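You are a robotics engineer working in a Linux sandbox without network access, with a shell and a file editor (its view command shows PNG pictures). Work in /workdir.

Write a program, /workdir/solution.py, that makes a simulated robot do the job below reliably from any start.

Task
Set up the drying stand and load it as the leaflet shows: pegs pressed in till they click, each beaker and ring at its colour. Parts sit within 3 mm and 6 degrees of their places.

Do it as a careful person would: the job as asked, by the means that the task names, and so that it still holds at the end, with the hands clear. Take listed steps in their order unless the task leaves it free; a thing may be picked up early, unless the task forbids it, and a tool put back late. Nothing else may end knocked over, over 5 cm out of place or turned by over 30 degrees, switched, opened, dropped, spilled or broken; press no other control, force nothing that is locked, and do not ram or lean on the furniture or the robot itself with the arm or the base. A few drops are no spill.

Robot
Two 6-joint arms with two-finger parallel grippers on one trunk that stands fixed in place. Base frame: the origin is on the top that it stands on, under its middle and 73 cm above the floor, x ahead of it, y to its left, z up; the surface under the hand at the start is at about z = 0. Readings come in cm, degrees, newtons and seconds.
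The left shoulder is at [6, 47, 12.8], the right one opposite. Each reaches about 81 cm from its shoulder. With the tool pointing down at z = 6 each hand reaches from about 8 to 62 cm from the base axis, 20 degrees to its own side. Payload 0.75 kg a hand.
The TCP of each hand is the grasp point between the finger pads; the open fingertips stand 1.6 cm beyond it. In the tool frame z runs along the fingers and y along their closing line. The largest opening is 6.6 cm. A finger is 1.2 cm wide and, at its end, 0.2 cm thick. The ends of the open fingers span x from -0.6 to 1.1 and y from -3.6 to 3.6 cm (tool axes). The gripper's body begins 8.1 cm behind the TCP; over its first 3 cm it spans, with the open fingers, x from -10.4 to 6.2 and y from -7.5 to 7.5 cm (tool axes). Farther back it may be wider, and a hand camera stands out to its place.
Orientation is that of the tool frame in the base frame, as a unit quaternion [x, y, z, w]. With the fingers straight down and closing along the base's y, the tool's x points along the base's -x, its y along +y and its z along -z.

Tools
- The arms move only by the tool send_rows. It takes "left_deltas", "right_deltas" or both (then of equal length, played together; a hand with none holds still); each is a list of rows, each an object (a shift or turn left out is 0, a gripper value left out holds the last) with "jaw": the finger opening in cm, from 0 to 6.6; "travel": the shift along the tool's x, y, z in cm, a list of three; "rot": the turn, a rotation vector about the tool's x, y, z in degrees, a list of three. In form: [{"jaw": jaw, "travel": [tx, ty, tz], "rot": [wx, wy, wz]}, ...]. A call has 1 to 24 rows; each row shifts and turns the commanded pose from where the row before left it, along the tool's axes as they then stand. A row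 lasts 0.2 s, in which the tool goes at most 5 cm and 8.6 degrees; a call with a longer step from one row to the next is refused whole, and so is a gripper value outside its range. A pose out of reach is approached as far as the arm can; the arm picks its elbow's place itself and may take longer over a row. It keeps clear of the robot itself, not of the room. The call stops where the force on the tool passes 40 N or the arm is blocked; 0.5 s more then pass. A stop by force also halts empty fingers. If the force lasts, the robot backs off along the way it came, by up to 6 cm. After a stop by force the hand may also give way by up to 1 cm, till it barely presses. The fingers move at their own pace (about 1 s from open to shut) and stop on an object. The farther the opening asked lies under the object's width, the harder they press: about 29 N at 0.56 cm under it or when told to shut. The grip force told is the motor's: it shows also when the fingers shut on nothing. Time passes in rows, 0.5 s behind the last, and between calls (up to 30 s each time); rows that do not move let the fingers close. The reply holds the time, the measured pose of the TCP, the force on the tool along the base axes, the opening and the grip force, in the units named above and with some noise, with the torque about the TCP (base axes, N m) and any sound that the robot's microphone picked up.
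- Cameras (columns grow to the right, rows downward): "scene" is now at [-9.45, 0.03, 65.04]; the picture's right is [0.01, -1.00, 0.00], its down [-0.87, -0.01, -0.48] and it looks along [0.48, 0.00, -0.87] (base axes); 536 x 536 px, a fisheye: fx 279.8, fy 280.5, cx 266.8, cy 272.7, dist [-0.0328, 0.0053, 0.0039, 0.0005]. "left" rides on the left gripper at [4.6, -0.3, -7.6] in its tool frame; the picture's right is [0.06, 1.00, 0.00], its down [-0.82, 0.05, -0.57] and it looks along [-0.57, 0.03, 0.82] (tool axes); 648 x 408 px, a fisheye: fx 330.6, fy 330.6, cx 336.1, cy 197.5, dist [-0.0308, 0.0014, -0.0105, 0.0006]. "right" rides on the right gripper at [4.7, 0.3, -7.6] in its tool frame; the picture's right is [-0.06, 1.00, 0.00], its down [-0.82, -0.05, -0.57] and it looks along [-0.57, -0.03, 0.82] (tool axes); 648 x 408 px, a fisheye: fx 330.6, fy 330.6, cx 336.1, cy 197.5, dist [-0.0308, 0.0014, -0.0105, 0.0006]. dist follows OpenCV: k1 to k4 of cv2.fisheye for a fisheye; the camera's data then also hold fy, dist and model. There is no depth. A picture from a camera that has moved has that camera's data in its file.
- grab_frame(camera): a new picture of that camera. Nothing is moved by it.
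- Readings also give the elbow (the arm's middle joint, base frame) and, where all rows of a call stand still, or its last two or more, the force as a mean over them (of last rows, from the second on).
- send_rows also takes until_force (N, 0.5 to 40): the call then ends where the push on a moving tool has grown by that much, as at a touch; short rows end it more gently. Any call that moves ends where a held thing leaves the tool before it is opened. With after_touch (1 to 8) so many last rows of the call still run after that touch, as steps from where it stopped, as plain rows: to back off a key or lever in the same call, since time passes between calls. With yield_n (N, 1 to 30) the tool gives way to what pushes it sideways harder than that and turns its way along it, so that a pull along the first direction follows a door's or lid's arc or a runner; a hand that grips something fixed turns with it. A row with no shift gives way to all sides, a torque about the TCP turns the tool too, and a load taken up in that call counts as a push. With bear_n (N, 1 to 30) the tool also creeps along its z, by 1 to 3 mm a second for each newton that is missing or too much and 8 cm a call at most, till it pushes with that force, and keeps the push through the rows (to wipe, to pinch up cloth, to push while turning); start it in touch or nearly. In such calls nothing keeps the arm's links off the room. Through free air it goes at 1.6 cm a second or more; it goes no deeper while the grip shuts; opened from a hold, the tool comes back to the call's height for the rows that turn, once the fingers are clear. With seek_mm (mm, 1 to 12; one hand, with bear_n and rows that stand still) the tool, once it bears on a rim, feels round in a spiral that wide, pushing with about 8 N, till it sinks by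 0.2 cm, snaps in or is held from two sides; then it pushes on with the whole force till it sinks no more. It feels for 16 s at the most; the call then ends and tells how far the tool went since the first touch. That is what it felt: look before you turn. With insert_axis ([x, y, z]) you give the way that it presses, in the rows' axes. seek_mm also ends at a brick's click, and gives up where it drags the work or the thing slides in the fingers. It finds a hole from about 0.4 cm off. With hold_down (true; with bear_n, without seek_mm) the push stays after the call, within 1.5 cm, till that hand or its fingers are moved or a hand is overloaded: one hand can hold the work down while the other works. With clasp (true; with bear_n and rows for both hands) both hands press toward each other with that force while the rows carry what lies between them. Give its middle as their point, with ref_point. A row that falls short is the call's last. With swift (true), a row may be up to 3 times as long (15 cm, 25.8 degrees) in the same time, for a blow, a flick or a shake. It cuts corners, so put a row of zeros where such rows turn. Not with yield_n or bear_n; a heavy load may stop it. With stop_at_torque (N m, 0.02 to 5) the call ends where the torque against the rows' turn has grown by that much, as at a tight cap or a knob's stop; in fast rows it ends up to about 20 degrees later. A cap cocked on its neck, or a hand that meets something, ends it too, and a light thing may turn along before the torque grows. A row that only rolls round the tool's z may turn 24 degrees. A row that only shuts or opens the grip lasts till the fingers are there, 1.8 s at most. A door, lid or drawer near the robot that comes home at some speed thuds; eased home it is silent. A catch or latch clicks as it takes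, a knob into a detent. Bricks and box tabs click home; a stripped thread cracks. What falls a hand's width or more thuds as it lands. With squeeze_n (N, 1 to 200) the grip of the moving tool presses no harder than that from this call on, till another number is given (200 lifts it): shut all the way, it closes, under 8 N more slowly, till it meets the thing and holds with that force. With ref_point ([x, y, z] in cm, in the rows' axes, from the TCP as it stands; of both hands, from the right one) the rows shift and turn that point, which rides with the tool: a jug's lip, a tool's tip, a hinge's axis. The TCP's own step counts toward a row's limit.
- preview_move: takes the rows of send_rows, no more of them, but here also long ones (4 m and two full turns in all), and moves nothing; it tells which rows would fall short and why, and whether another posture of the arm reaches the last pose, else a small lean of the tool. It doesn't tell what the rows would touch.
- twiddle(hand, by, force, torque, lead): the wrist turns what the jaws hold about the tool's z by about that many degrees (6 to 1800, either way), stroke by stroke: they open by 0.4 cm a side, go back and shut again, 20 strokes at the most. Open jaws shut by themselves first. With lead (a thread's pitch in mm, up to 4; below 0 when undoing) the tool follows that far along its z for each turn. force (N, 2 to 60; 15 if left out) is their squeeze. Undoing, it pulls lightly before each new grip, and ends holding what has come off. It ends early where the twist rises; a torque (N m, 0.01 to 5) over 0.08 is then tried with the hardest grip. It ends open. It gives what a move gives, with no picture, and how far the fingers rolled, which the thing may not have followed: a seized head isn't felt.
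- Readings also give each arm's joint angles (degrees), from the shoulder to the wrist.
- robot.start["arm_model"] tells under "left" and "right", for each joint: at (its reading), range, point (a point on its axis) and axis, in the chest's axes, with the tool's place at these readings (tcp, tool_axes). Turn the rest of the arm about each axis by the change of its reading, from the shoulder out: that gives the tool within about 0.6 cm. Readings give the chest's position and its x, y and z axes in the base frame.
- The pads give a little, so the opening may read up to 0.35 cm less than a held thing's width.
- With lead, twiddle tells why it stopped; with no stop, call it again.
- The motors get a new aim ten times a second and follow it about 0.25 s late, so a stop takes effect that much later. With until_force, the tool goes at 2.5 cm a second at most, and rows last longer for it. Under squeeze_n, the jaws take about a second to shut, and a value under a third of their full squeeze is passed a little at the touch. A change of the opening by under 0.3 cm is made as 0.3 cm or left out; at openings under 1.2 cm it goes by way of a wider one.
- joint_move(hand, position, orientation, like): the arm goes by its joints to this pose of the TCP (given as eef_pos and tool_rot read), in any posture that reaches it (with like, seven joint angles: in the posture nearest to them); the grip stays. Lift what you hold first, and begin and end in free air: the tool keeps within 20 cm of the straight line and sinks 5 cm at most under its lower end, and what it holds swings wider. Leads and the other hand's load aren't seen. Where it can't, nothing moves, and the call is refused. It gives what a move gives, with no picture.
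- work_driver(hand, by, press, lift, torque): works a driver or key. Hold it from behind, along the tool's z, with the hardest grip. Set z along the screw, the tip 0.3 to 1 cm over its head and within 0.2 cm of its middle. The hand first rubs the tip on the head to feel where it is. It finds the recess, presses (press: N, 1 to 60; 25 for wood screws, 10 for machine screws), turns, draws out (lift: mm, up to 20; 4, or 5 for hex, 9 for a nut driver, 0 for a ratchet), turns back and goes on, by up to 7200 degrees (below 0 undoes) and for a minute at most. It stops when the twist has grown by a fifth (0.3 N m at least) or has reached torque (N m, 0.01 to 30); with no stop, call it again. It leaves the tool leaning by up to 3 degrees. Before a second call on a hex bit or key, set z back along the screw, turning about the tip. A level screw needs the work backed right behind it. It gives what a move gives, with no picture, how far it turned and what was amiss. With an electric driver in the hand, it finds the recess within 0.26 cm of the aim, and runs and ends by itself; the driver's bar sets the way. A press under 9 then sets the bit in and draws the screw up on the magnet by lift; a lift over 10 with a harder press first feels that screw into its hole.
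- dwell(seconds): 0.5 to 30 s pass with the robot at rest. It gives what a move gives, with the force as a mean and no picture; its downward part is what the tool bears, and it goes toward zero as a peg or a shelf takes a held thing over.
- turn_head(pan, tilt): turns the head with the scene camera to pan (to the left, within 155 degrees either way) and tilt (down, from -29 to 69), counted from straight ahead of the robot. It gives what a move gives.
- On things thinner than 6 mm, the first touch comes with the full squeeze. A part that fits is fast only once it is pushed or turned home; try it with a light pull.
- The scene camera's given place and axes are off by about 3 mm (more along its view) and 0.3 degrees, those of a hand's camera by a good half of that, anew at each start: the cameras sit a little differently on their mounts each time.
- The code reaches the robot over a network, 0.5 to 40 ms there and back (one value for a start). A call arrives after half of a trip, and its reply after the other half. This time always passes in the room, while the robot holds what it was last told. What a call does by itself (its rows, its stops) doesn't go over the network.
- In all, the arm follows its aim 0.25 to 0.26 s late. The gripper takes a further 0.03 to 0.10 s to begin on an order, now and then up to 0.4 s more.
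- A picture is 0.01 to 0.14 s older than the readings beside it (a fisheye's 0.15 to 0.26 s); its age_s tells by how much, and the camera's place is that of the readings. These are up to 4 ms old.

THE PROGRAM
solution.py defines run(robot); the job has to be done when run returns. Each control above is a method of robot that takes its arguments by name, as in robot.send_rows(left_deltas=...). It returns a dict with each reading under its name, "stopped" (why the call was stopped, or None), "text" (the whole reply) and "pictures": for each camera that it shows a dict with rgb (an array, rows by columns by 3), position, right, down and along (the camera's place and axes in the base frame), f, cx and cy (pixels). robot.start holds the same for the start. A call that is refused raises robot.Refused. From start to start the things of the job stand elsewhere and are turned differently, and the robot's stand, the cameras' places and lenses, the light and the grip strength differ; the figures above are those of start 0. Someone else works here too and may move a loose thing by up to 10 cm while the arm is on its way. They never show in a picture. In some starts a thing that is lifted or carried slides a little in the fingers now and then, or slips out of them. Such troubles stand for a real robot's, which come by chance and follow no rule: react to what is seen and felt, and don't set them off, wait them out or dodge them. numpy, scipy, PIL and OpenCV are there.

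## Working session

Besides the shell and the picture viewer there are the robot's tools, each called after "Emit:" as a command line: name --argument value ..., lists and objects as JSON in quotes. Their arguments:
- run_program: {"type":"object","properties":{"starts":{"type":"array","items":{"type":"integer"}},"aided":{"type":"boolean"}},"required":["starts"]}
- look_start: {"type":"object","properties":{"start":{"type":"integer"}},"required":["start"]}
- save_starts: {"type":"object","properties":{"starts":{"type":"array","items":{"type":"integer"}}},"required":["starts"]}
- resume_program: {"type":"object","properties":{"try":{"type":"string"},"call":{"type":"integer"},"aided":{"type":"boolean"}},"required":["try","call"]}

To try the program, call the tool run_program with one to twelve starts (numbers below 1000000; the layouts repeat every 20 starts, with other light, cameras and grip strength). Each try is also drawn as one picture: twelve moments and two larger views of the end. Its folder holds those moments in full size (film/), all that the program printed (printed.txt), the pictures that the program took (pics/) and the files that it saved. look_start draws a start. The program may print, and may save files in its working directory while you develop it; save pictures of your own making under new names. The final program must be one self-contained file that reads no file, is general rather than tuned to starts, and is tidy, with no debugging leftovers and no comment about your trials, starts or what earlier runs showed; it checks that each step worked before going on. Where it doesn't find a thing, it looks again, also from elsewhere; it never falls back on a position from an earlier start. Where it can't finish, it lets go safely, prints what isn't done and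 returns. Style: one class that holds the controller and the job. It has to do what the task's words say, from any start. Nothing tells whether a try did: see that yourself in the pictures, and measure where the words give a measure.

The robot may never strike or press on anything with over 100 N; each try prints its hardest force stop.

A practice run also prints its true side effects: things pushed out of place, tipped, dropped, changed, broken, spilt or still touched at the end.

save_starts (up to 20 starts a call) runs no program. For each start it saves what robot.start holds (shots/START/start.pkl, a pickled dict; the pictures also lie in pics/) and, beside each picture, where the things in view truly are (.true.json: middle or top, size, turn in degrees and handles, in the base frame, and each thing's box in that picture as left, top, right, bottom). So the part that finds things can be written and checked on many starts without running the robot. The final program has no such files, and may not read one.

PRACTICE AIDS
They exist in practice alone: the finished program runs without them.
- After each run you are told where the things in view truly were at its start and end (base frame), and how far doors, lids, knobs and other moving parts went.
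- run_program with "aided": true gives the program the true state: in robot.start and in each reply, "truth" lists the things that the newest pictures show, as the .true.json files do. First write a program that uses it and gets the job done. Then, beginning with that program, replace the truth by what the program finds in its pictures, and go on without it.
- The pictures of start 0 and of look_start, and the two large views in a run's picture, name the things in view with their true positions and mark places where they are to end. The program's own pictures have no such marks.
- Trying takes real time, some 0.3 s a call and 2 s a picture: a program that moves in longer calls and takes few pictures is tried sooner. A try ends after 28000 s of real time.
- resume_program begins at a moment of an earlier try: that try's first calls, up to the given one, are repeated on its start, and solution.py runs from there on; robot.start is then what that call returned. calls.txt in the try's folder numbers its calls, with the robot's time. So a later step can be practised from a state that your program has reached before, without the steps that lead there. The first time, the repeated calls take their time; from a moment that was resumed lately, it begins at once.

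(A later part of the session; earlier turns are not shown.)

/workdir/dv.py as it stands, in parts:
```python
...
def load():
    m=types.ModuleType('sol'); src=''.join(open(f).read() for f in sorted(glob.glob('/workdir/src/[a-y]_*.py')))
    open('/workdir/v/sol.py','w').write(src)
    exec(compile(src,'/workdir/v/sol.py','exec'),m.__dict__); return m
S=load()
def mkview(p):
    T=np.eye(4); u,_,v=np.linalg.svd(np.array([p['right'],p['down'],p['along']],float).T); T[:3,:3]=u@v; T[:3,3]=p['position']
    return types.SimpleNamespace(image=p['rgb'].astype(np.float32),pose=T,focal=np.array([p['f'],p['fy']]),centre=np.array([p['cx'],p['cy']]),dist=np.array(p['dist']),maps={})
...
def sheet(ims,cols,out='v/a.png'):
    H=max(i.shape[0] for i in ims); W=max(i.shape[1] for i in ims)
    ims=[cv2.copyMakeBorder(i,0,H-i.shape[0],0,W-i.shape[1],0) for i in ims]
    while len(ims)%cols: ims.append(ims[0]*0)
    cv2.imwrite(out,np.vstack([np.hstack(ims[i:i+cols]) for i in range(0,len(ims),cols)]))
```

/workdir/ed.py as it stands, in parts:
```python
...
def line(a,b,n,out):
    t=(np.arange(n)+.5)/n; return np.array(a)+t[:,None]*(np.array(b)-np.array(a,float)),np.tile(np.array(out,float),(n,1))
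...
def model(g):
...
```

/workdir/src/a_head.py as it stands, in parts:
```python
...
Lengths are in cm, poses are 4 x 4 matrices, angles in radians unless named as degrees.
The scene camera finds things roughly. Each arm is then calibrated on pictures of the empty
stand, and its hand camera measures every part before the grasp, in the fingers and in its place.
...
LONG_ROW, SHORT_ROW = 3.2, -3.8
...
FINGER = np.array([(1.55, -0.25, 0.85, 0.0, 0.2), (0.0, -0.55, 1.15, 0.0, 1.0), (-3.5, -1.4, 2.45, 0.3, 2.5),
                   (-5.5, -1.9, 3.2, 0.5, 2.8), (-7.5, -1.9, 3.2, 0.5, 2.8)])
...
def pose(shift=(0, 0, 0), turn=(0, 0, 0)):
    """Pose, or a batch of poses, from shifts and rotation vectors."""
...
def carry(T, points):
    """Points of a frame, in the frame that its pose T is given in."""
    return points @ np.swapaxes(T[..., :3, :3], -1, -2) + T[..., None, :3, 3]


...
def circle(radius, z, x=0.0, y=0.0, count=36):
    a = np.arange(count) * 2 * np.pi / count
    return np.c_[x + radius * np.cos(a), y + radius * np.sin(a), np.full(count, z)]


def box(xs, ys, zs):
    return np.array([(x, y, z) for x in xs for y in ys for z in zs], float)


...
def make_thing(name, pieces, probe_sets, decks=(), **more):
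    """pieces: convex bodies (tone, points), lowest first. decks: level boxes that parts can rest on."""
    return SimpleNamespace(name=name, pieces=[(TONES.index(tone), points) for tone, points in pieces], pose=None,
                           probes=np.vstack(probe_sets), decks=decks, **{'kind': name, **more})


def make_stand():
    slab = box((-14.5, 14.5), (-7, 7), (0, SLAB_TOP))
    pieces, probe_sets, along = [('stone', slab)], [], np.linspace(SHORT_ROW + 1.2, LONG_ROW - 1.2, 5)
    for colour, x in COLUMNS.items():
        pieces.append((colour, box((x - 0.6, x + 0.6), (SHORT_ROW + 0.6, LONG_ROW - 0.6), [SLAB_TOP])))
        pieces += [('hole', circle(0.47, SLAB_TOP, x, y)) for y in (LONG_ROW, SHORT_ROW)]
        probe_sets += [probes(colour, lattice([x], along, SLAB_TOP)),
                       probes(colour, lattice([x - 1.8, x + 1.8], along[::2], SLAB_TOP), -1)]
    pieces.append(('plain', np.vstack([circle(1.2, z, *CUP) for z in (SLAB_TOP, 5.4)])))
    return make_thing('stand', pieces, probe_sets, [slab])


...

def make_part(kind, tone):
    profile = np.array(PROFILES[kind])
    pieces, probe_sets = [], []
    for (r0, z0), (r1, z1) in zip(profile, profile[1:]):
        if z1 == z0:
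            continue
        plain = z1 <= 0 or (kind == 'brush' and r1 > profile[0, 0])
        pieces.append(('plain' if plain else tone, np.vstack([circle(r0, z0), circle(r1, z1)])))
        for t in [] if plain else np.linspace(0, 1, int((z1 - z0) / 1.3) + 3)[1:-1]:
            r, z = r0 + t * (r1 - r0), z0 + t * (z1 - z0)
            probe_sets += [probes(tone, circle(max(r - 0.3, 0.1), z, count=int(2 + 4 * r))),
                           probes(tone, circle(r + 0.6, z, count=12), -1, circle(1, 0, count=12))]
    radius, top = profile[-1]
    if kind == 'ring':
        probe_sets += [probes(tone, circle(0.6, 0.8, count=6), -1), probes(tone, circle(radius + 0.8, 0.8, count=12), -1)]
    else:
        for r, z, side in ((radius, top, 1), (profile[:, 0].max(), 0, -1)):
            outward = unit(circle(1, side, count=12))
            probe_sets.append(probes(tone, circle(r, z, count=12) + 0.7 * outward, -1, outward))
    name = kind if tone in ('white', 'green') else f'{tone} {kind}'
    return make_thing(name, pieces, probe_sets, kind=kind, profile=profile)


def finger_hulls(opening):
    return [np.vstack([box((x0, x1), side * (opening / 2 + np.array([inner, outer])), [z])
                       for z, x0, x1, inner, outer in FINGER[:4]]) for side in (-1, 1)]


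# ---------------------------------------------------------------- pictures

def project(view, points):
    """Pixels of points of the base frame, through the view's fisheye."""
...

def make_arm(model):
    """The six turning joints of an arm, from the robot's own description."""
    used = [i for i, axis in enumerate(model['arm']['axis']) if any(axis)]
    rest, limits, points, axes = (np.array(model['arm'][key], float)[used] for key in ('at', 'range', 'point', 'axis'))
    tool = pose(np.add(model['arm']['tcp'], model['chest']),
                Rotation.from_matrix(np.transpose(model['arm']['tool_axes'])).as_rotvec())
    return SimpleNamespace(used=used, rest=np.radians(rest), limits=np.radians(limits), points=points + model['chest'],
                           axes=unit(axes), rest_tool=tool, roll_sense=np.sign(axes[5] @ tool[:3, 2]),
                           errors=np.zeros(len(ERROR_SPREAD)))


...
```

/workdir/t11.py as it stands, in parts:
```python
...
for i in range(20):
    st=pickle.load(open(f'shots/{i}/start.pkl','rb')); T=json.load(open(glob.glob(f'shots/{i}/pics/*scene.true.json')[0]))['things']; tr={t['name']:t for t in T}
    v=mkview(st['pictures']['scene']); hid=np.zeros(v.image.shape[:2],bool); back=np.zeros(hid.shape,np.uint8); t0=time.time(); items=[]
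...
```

View /workdir/v/a.png

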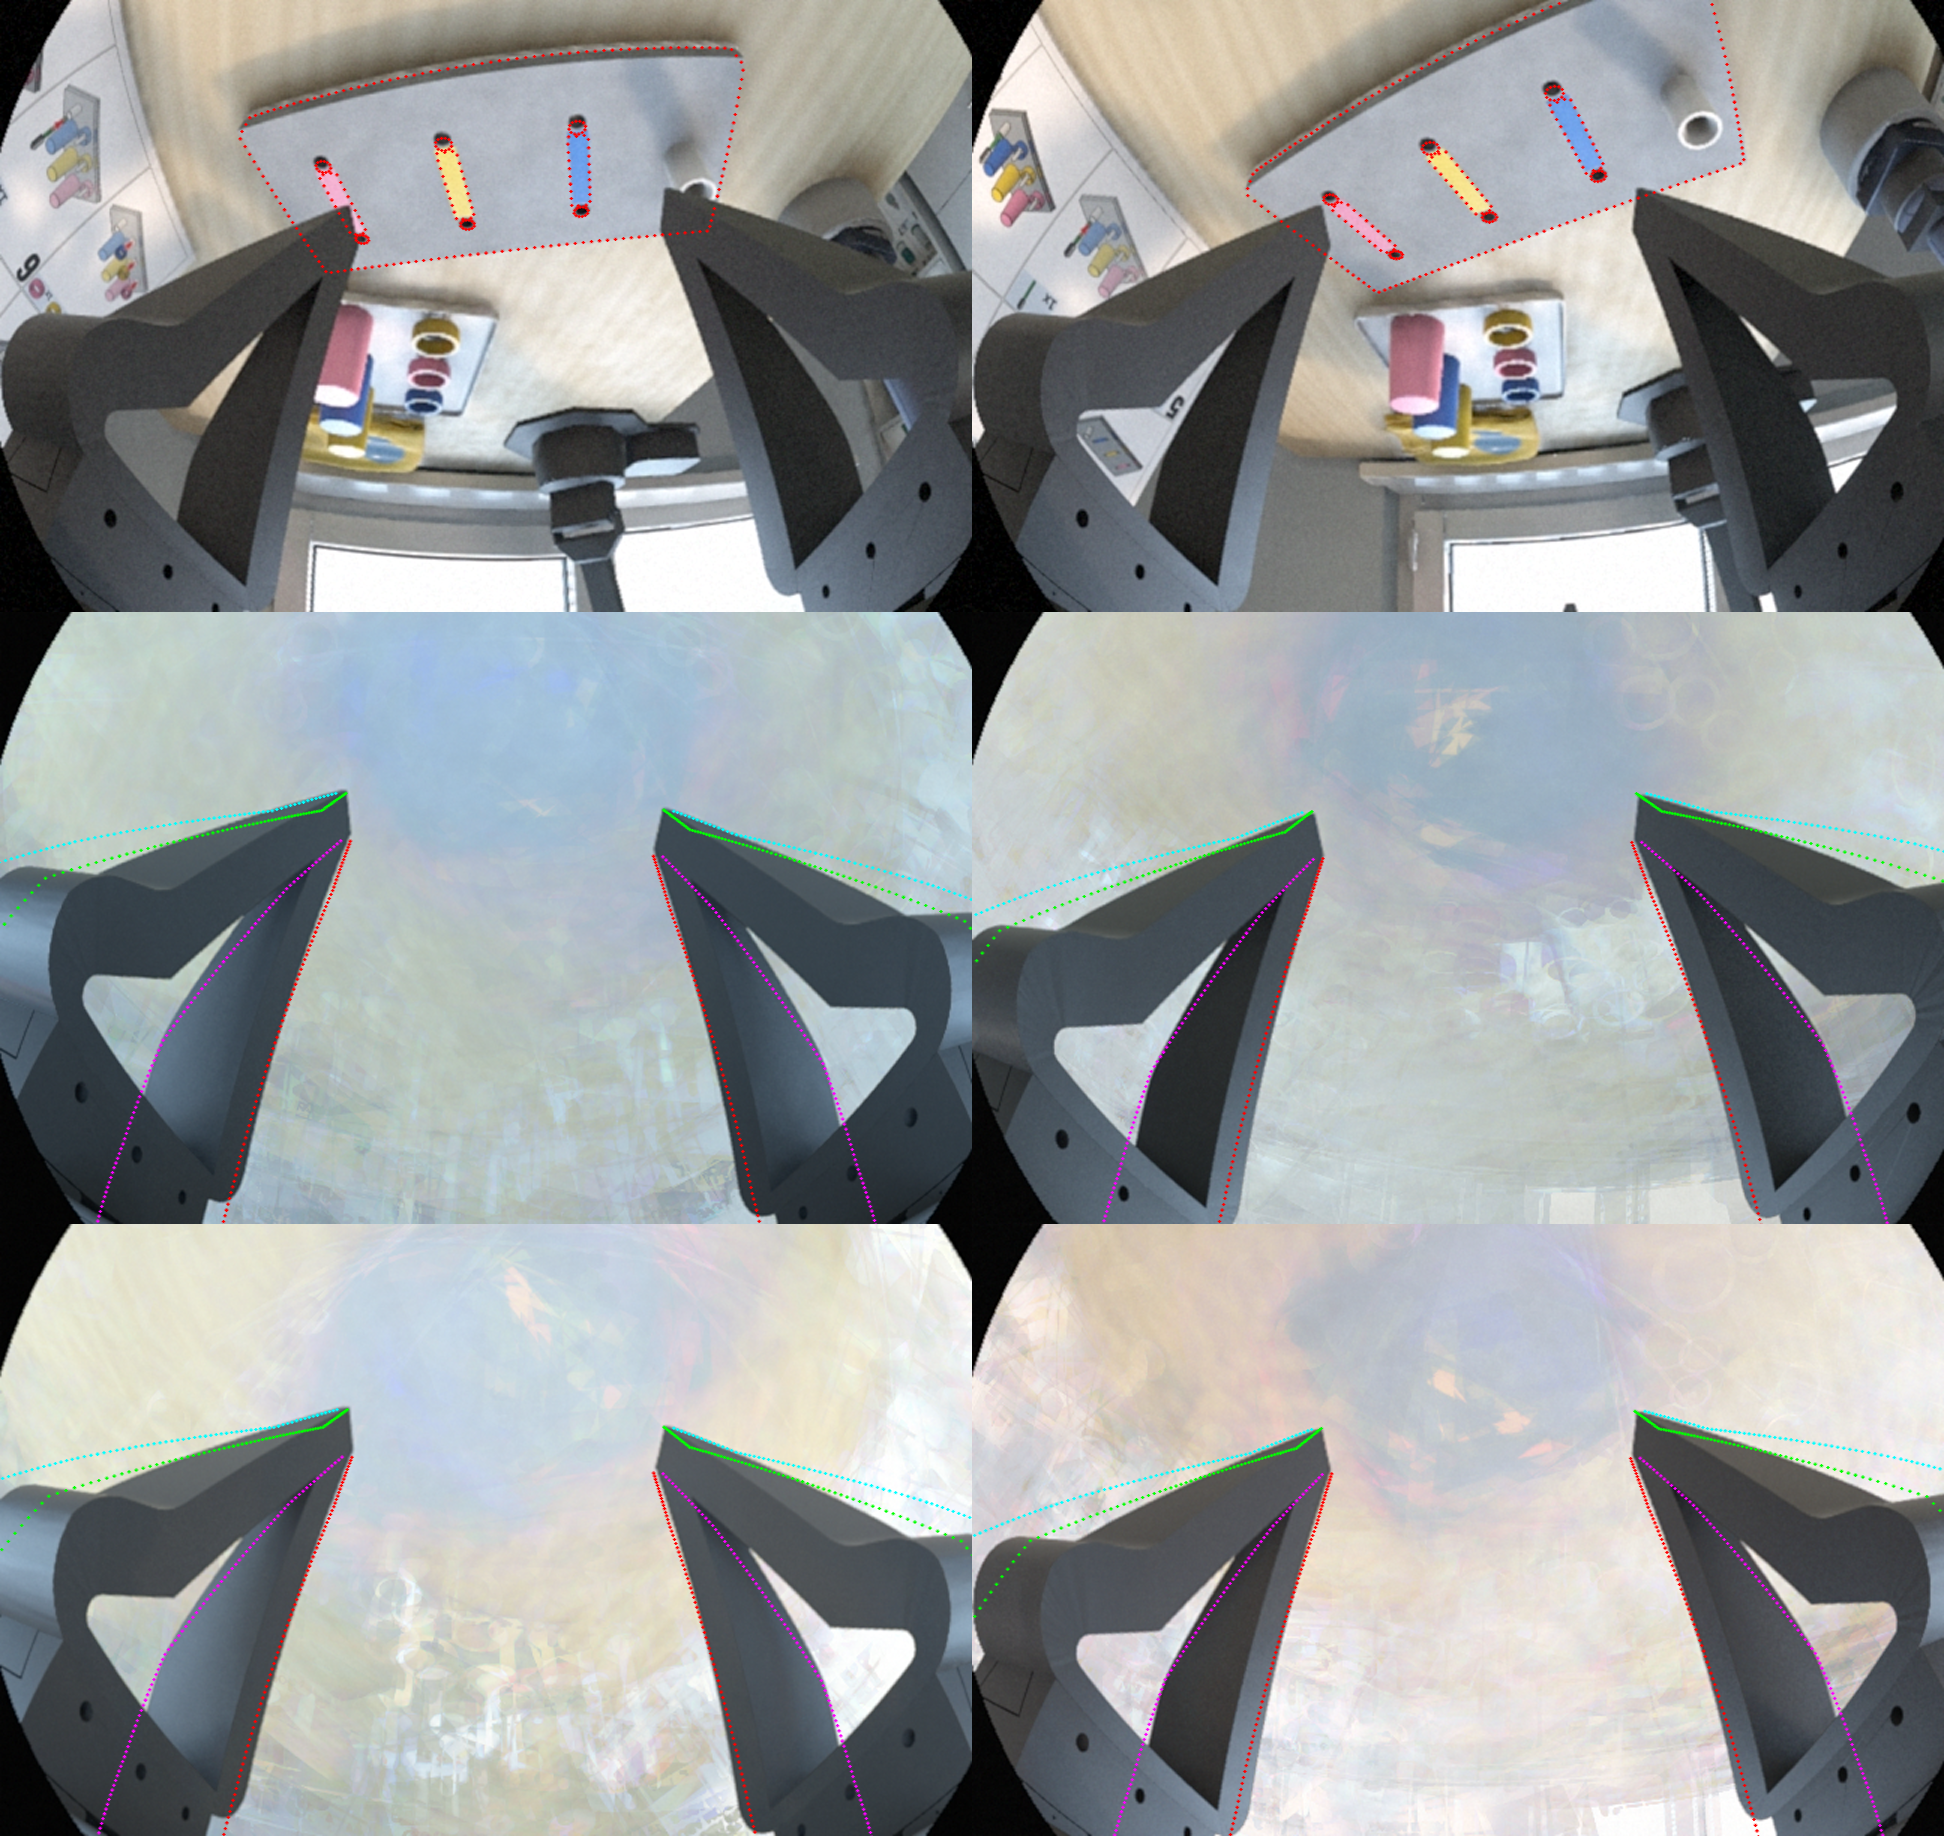

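```bash
cd /workdir && python3 - <<'E'
s=open('src/a_head.py').read()
s=s.replace("""    pieces, probe_sets, along = [('stone', slab)], [], np.linspace(SHORT_ROW + 1.2, LONG_ROW - 1.2, 5)
""","""    pieces = [('plain', slab), ('stone', slab[slab[:, 2] > 0])]
    probe_sets, along = [], np.linspace(SHORT_ROW + 1.2, LONG_ROW - 1.2, 5)
""")
a=s.index('def finger_hulls'); b=s.index('# ---------------------------------------------------------------- pictures')
s=s[:a]+'''def finger_sections(opening, heights):
    """Corners of the two fingers' cross-sections at the given z: finger, section, corner, coordinate."""
    x0, x1, inner, outer = (np.interp(heights, FINGER[::-1, 0], column) for column in FINGER[::-1, 1:].T)
    corners = [(x0, inner), (x1, inner), (x1 - 0.3 * (outer - inner), outer), (x0, outer)]
    return np.array([np.stack([np.c_[x, side * (opening / 2 + y), heights] for x, y in corners], 1) for side in (-1, 1)])


def gripper_points(opening):
    """Points all over the hand, in the tool frame, for telling how clear it stays of things."""
    corners = finger_sections(opening, np.linspace(1.55, -7.5, 16))
    sides = (corners + np.roll(corners, 1, 2)) / 2
    rail = box(np.linspace(-1.3, 2.7, 4), np.linspace(-7.5, 7.5, 13), (-7.6, -10))
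    camera = box((3.6, 4.8, 6.2), (-1.1, 0, 1.1), (-7.3, -9.4))
    bracket = box(np.linspace(-11, -2.5, 7), np.linspace(-2.4, 2.4, 4), (-9.2, -13.7))
    wrist = [circle(4.2, z, count=14) for z in (-11.5, -14, -17, -21)]
    return np.vstack([corners.reshape(-1, 3), sides.reshape(-1, 3), rail, camera, bracket, *wrist])


def body_points(part):
    """Points all over a part, in its own frame."""
    heights = np.arange(part.profile[0, 1], part.profile[-1, 1], 1.0)
    between = np.c_[np.interp(heights, part.profile[:, 1], part.profile[:, 0]), heights]
    return np.vstack([circle(r, z, count=12) for r, z in np.vstack([part.profile, between])])


def columns(part):
    """Upright cylinders (x, y, radius, top) that cover a part as it stands or lies."""
    rims = carry(part.pose, body_points(part)).reshape(-1, 12, 3)
    rims = rims[:len(part.profile)] if abs(part.pose[2, 2]) > 0.98 else rims
    middles = rims.mean(1)
    return np.c_[middles[:, :2], np.linalg.norm(rims[:, 0] - middles, axis=1), rims[..., 2].max(1)]


def deck_gap(T, deck, points):
    """How far points lie beside a level box of the thing at pose T; below 0 inside."""
    local = carry(np.linalg.inv(T), points)[..., :2]
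    return np.maximum(deck[:, :2].min(0) - local, local - deck[:, :2].max(0)).max(-1)


'''+s[b:]
s=s.replace('''def make_arm(model):
    """The six turning joints of an arm, from the robot's own description."""
    used = [i for i, axis in enumerate(model['arm']['axis']) if any(axis)]
    rest, limits, points, axes = (np.array(model['arm'][key], float)[used] for key in ('at', 'range', 'point', 'axis'))
    tool = pose(np.add(model['arm']['tcp'], model['chest']),
                Rotation.from_matrix(np.transpose(model['arm']['tool_axes'])).as_rotvec())
    return SimpleNamespace(used=used, rest=np.radians(rest), limits=np.radians(limits), points=points + model['chest'],
''','''def make_arm(model, chest):
    """The six turning joints of an arm, from the robot's own description."""
    used = [i for i, axis in enumerate(model['axis']) if any(axis)]
    rest, limits, points, axes = (np.array(model[key], float)[used] for key in ('at', 'range', 'point', 'axis'))
    tool = pose(np.add(model['tcp'], chest), Rotation.from_matrix(np.transpose(model['tool_axes'])).as_rotvec())
    return SimpleNamespace(used=used, rest=np.radians(rest), limits=np.radians(limits), points=points + chest,
''')
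s=s.replace('''def make_part(kind, tone):''','''def make_beaker_tray():
    floor = box((-11.5, 11.5), (-9.5, 9.5), (0, 0.7))
    return make_thing('beaker tray', [('tray', box((-11.5, 11.5), (-9.5, 9.5), (0, 1.5)))], [np.zeros((0, 8))], [floor])


def make_part(kind, tone):''')
open('src/a_head.py','w').write(s)
E
cat > t14.py <<'E'
from dv import *
# top view of the table from each scene picture: where is the leaflet's foot?
ims=[]
for i in range(20):
    v=mkview(pickle.load(open(f'shots/{i}/start.pkl','rb'))['pictures']['scene'])
    Y,X=np.meshgrid(np.arange(62,-62,-.33),np.arange(75,-12,-.33)); uv=S.project(v,np.stack([X,Y,0*X],-1)).astype(np.float32)
    im=cv2.remap(v.image,uv,None,cv2.INTER_LINEAR).astype(np.uint8)[:,:,::-1].copy()
    for x in (50,55,60): cv2.line(im,(0,int((75-x)/.33)),(im.shape[1],int((75-x)/.33)),(0,0,255),1)
    cv2.putText(im,str(i),(5,250),0,.6,(0,255,255),2); ims.append(im)
sheet(ims,5)
E
python3 t14.py
```

```text
(no output)
```

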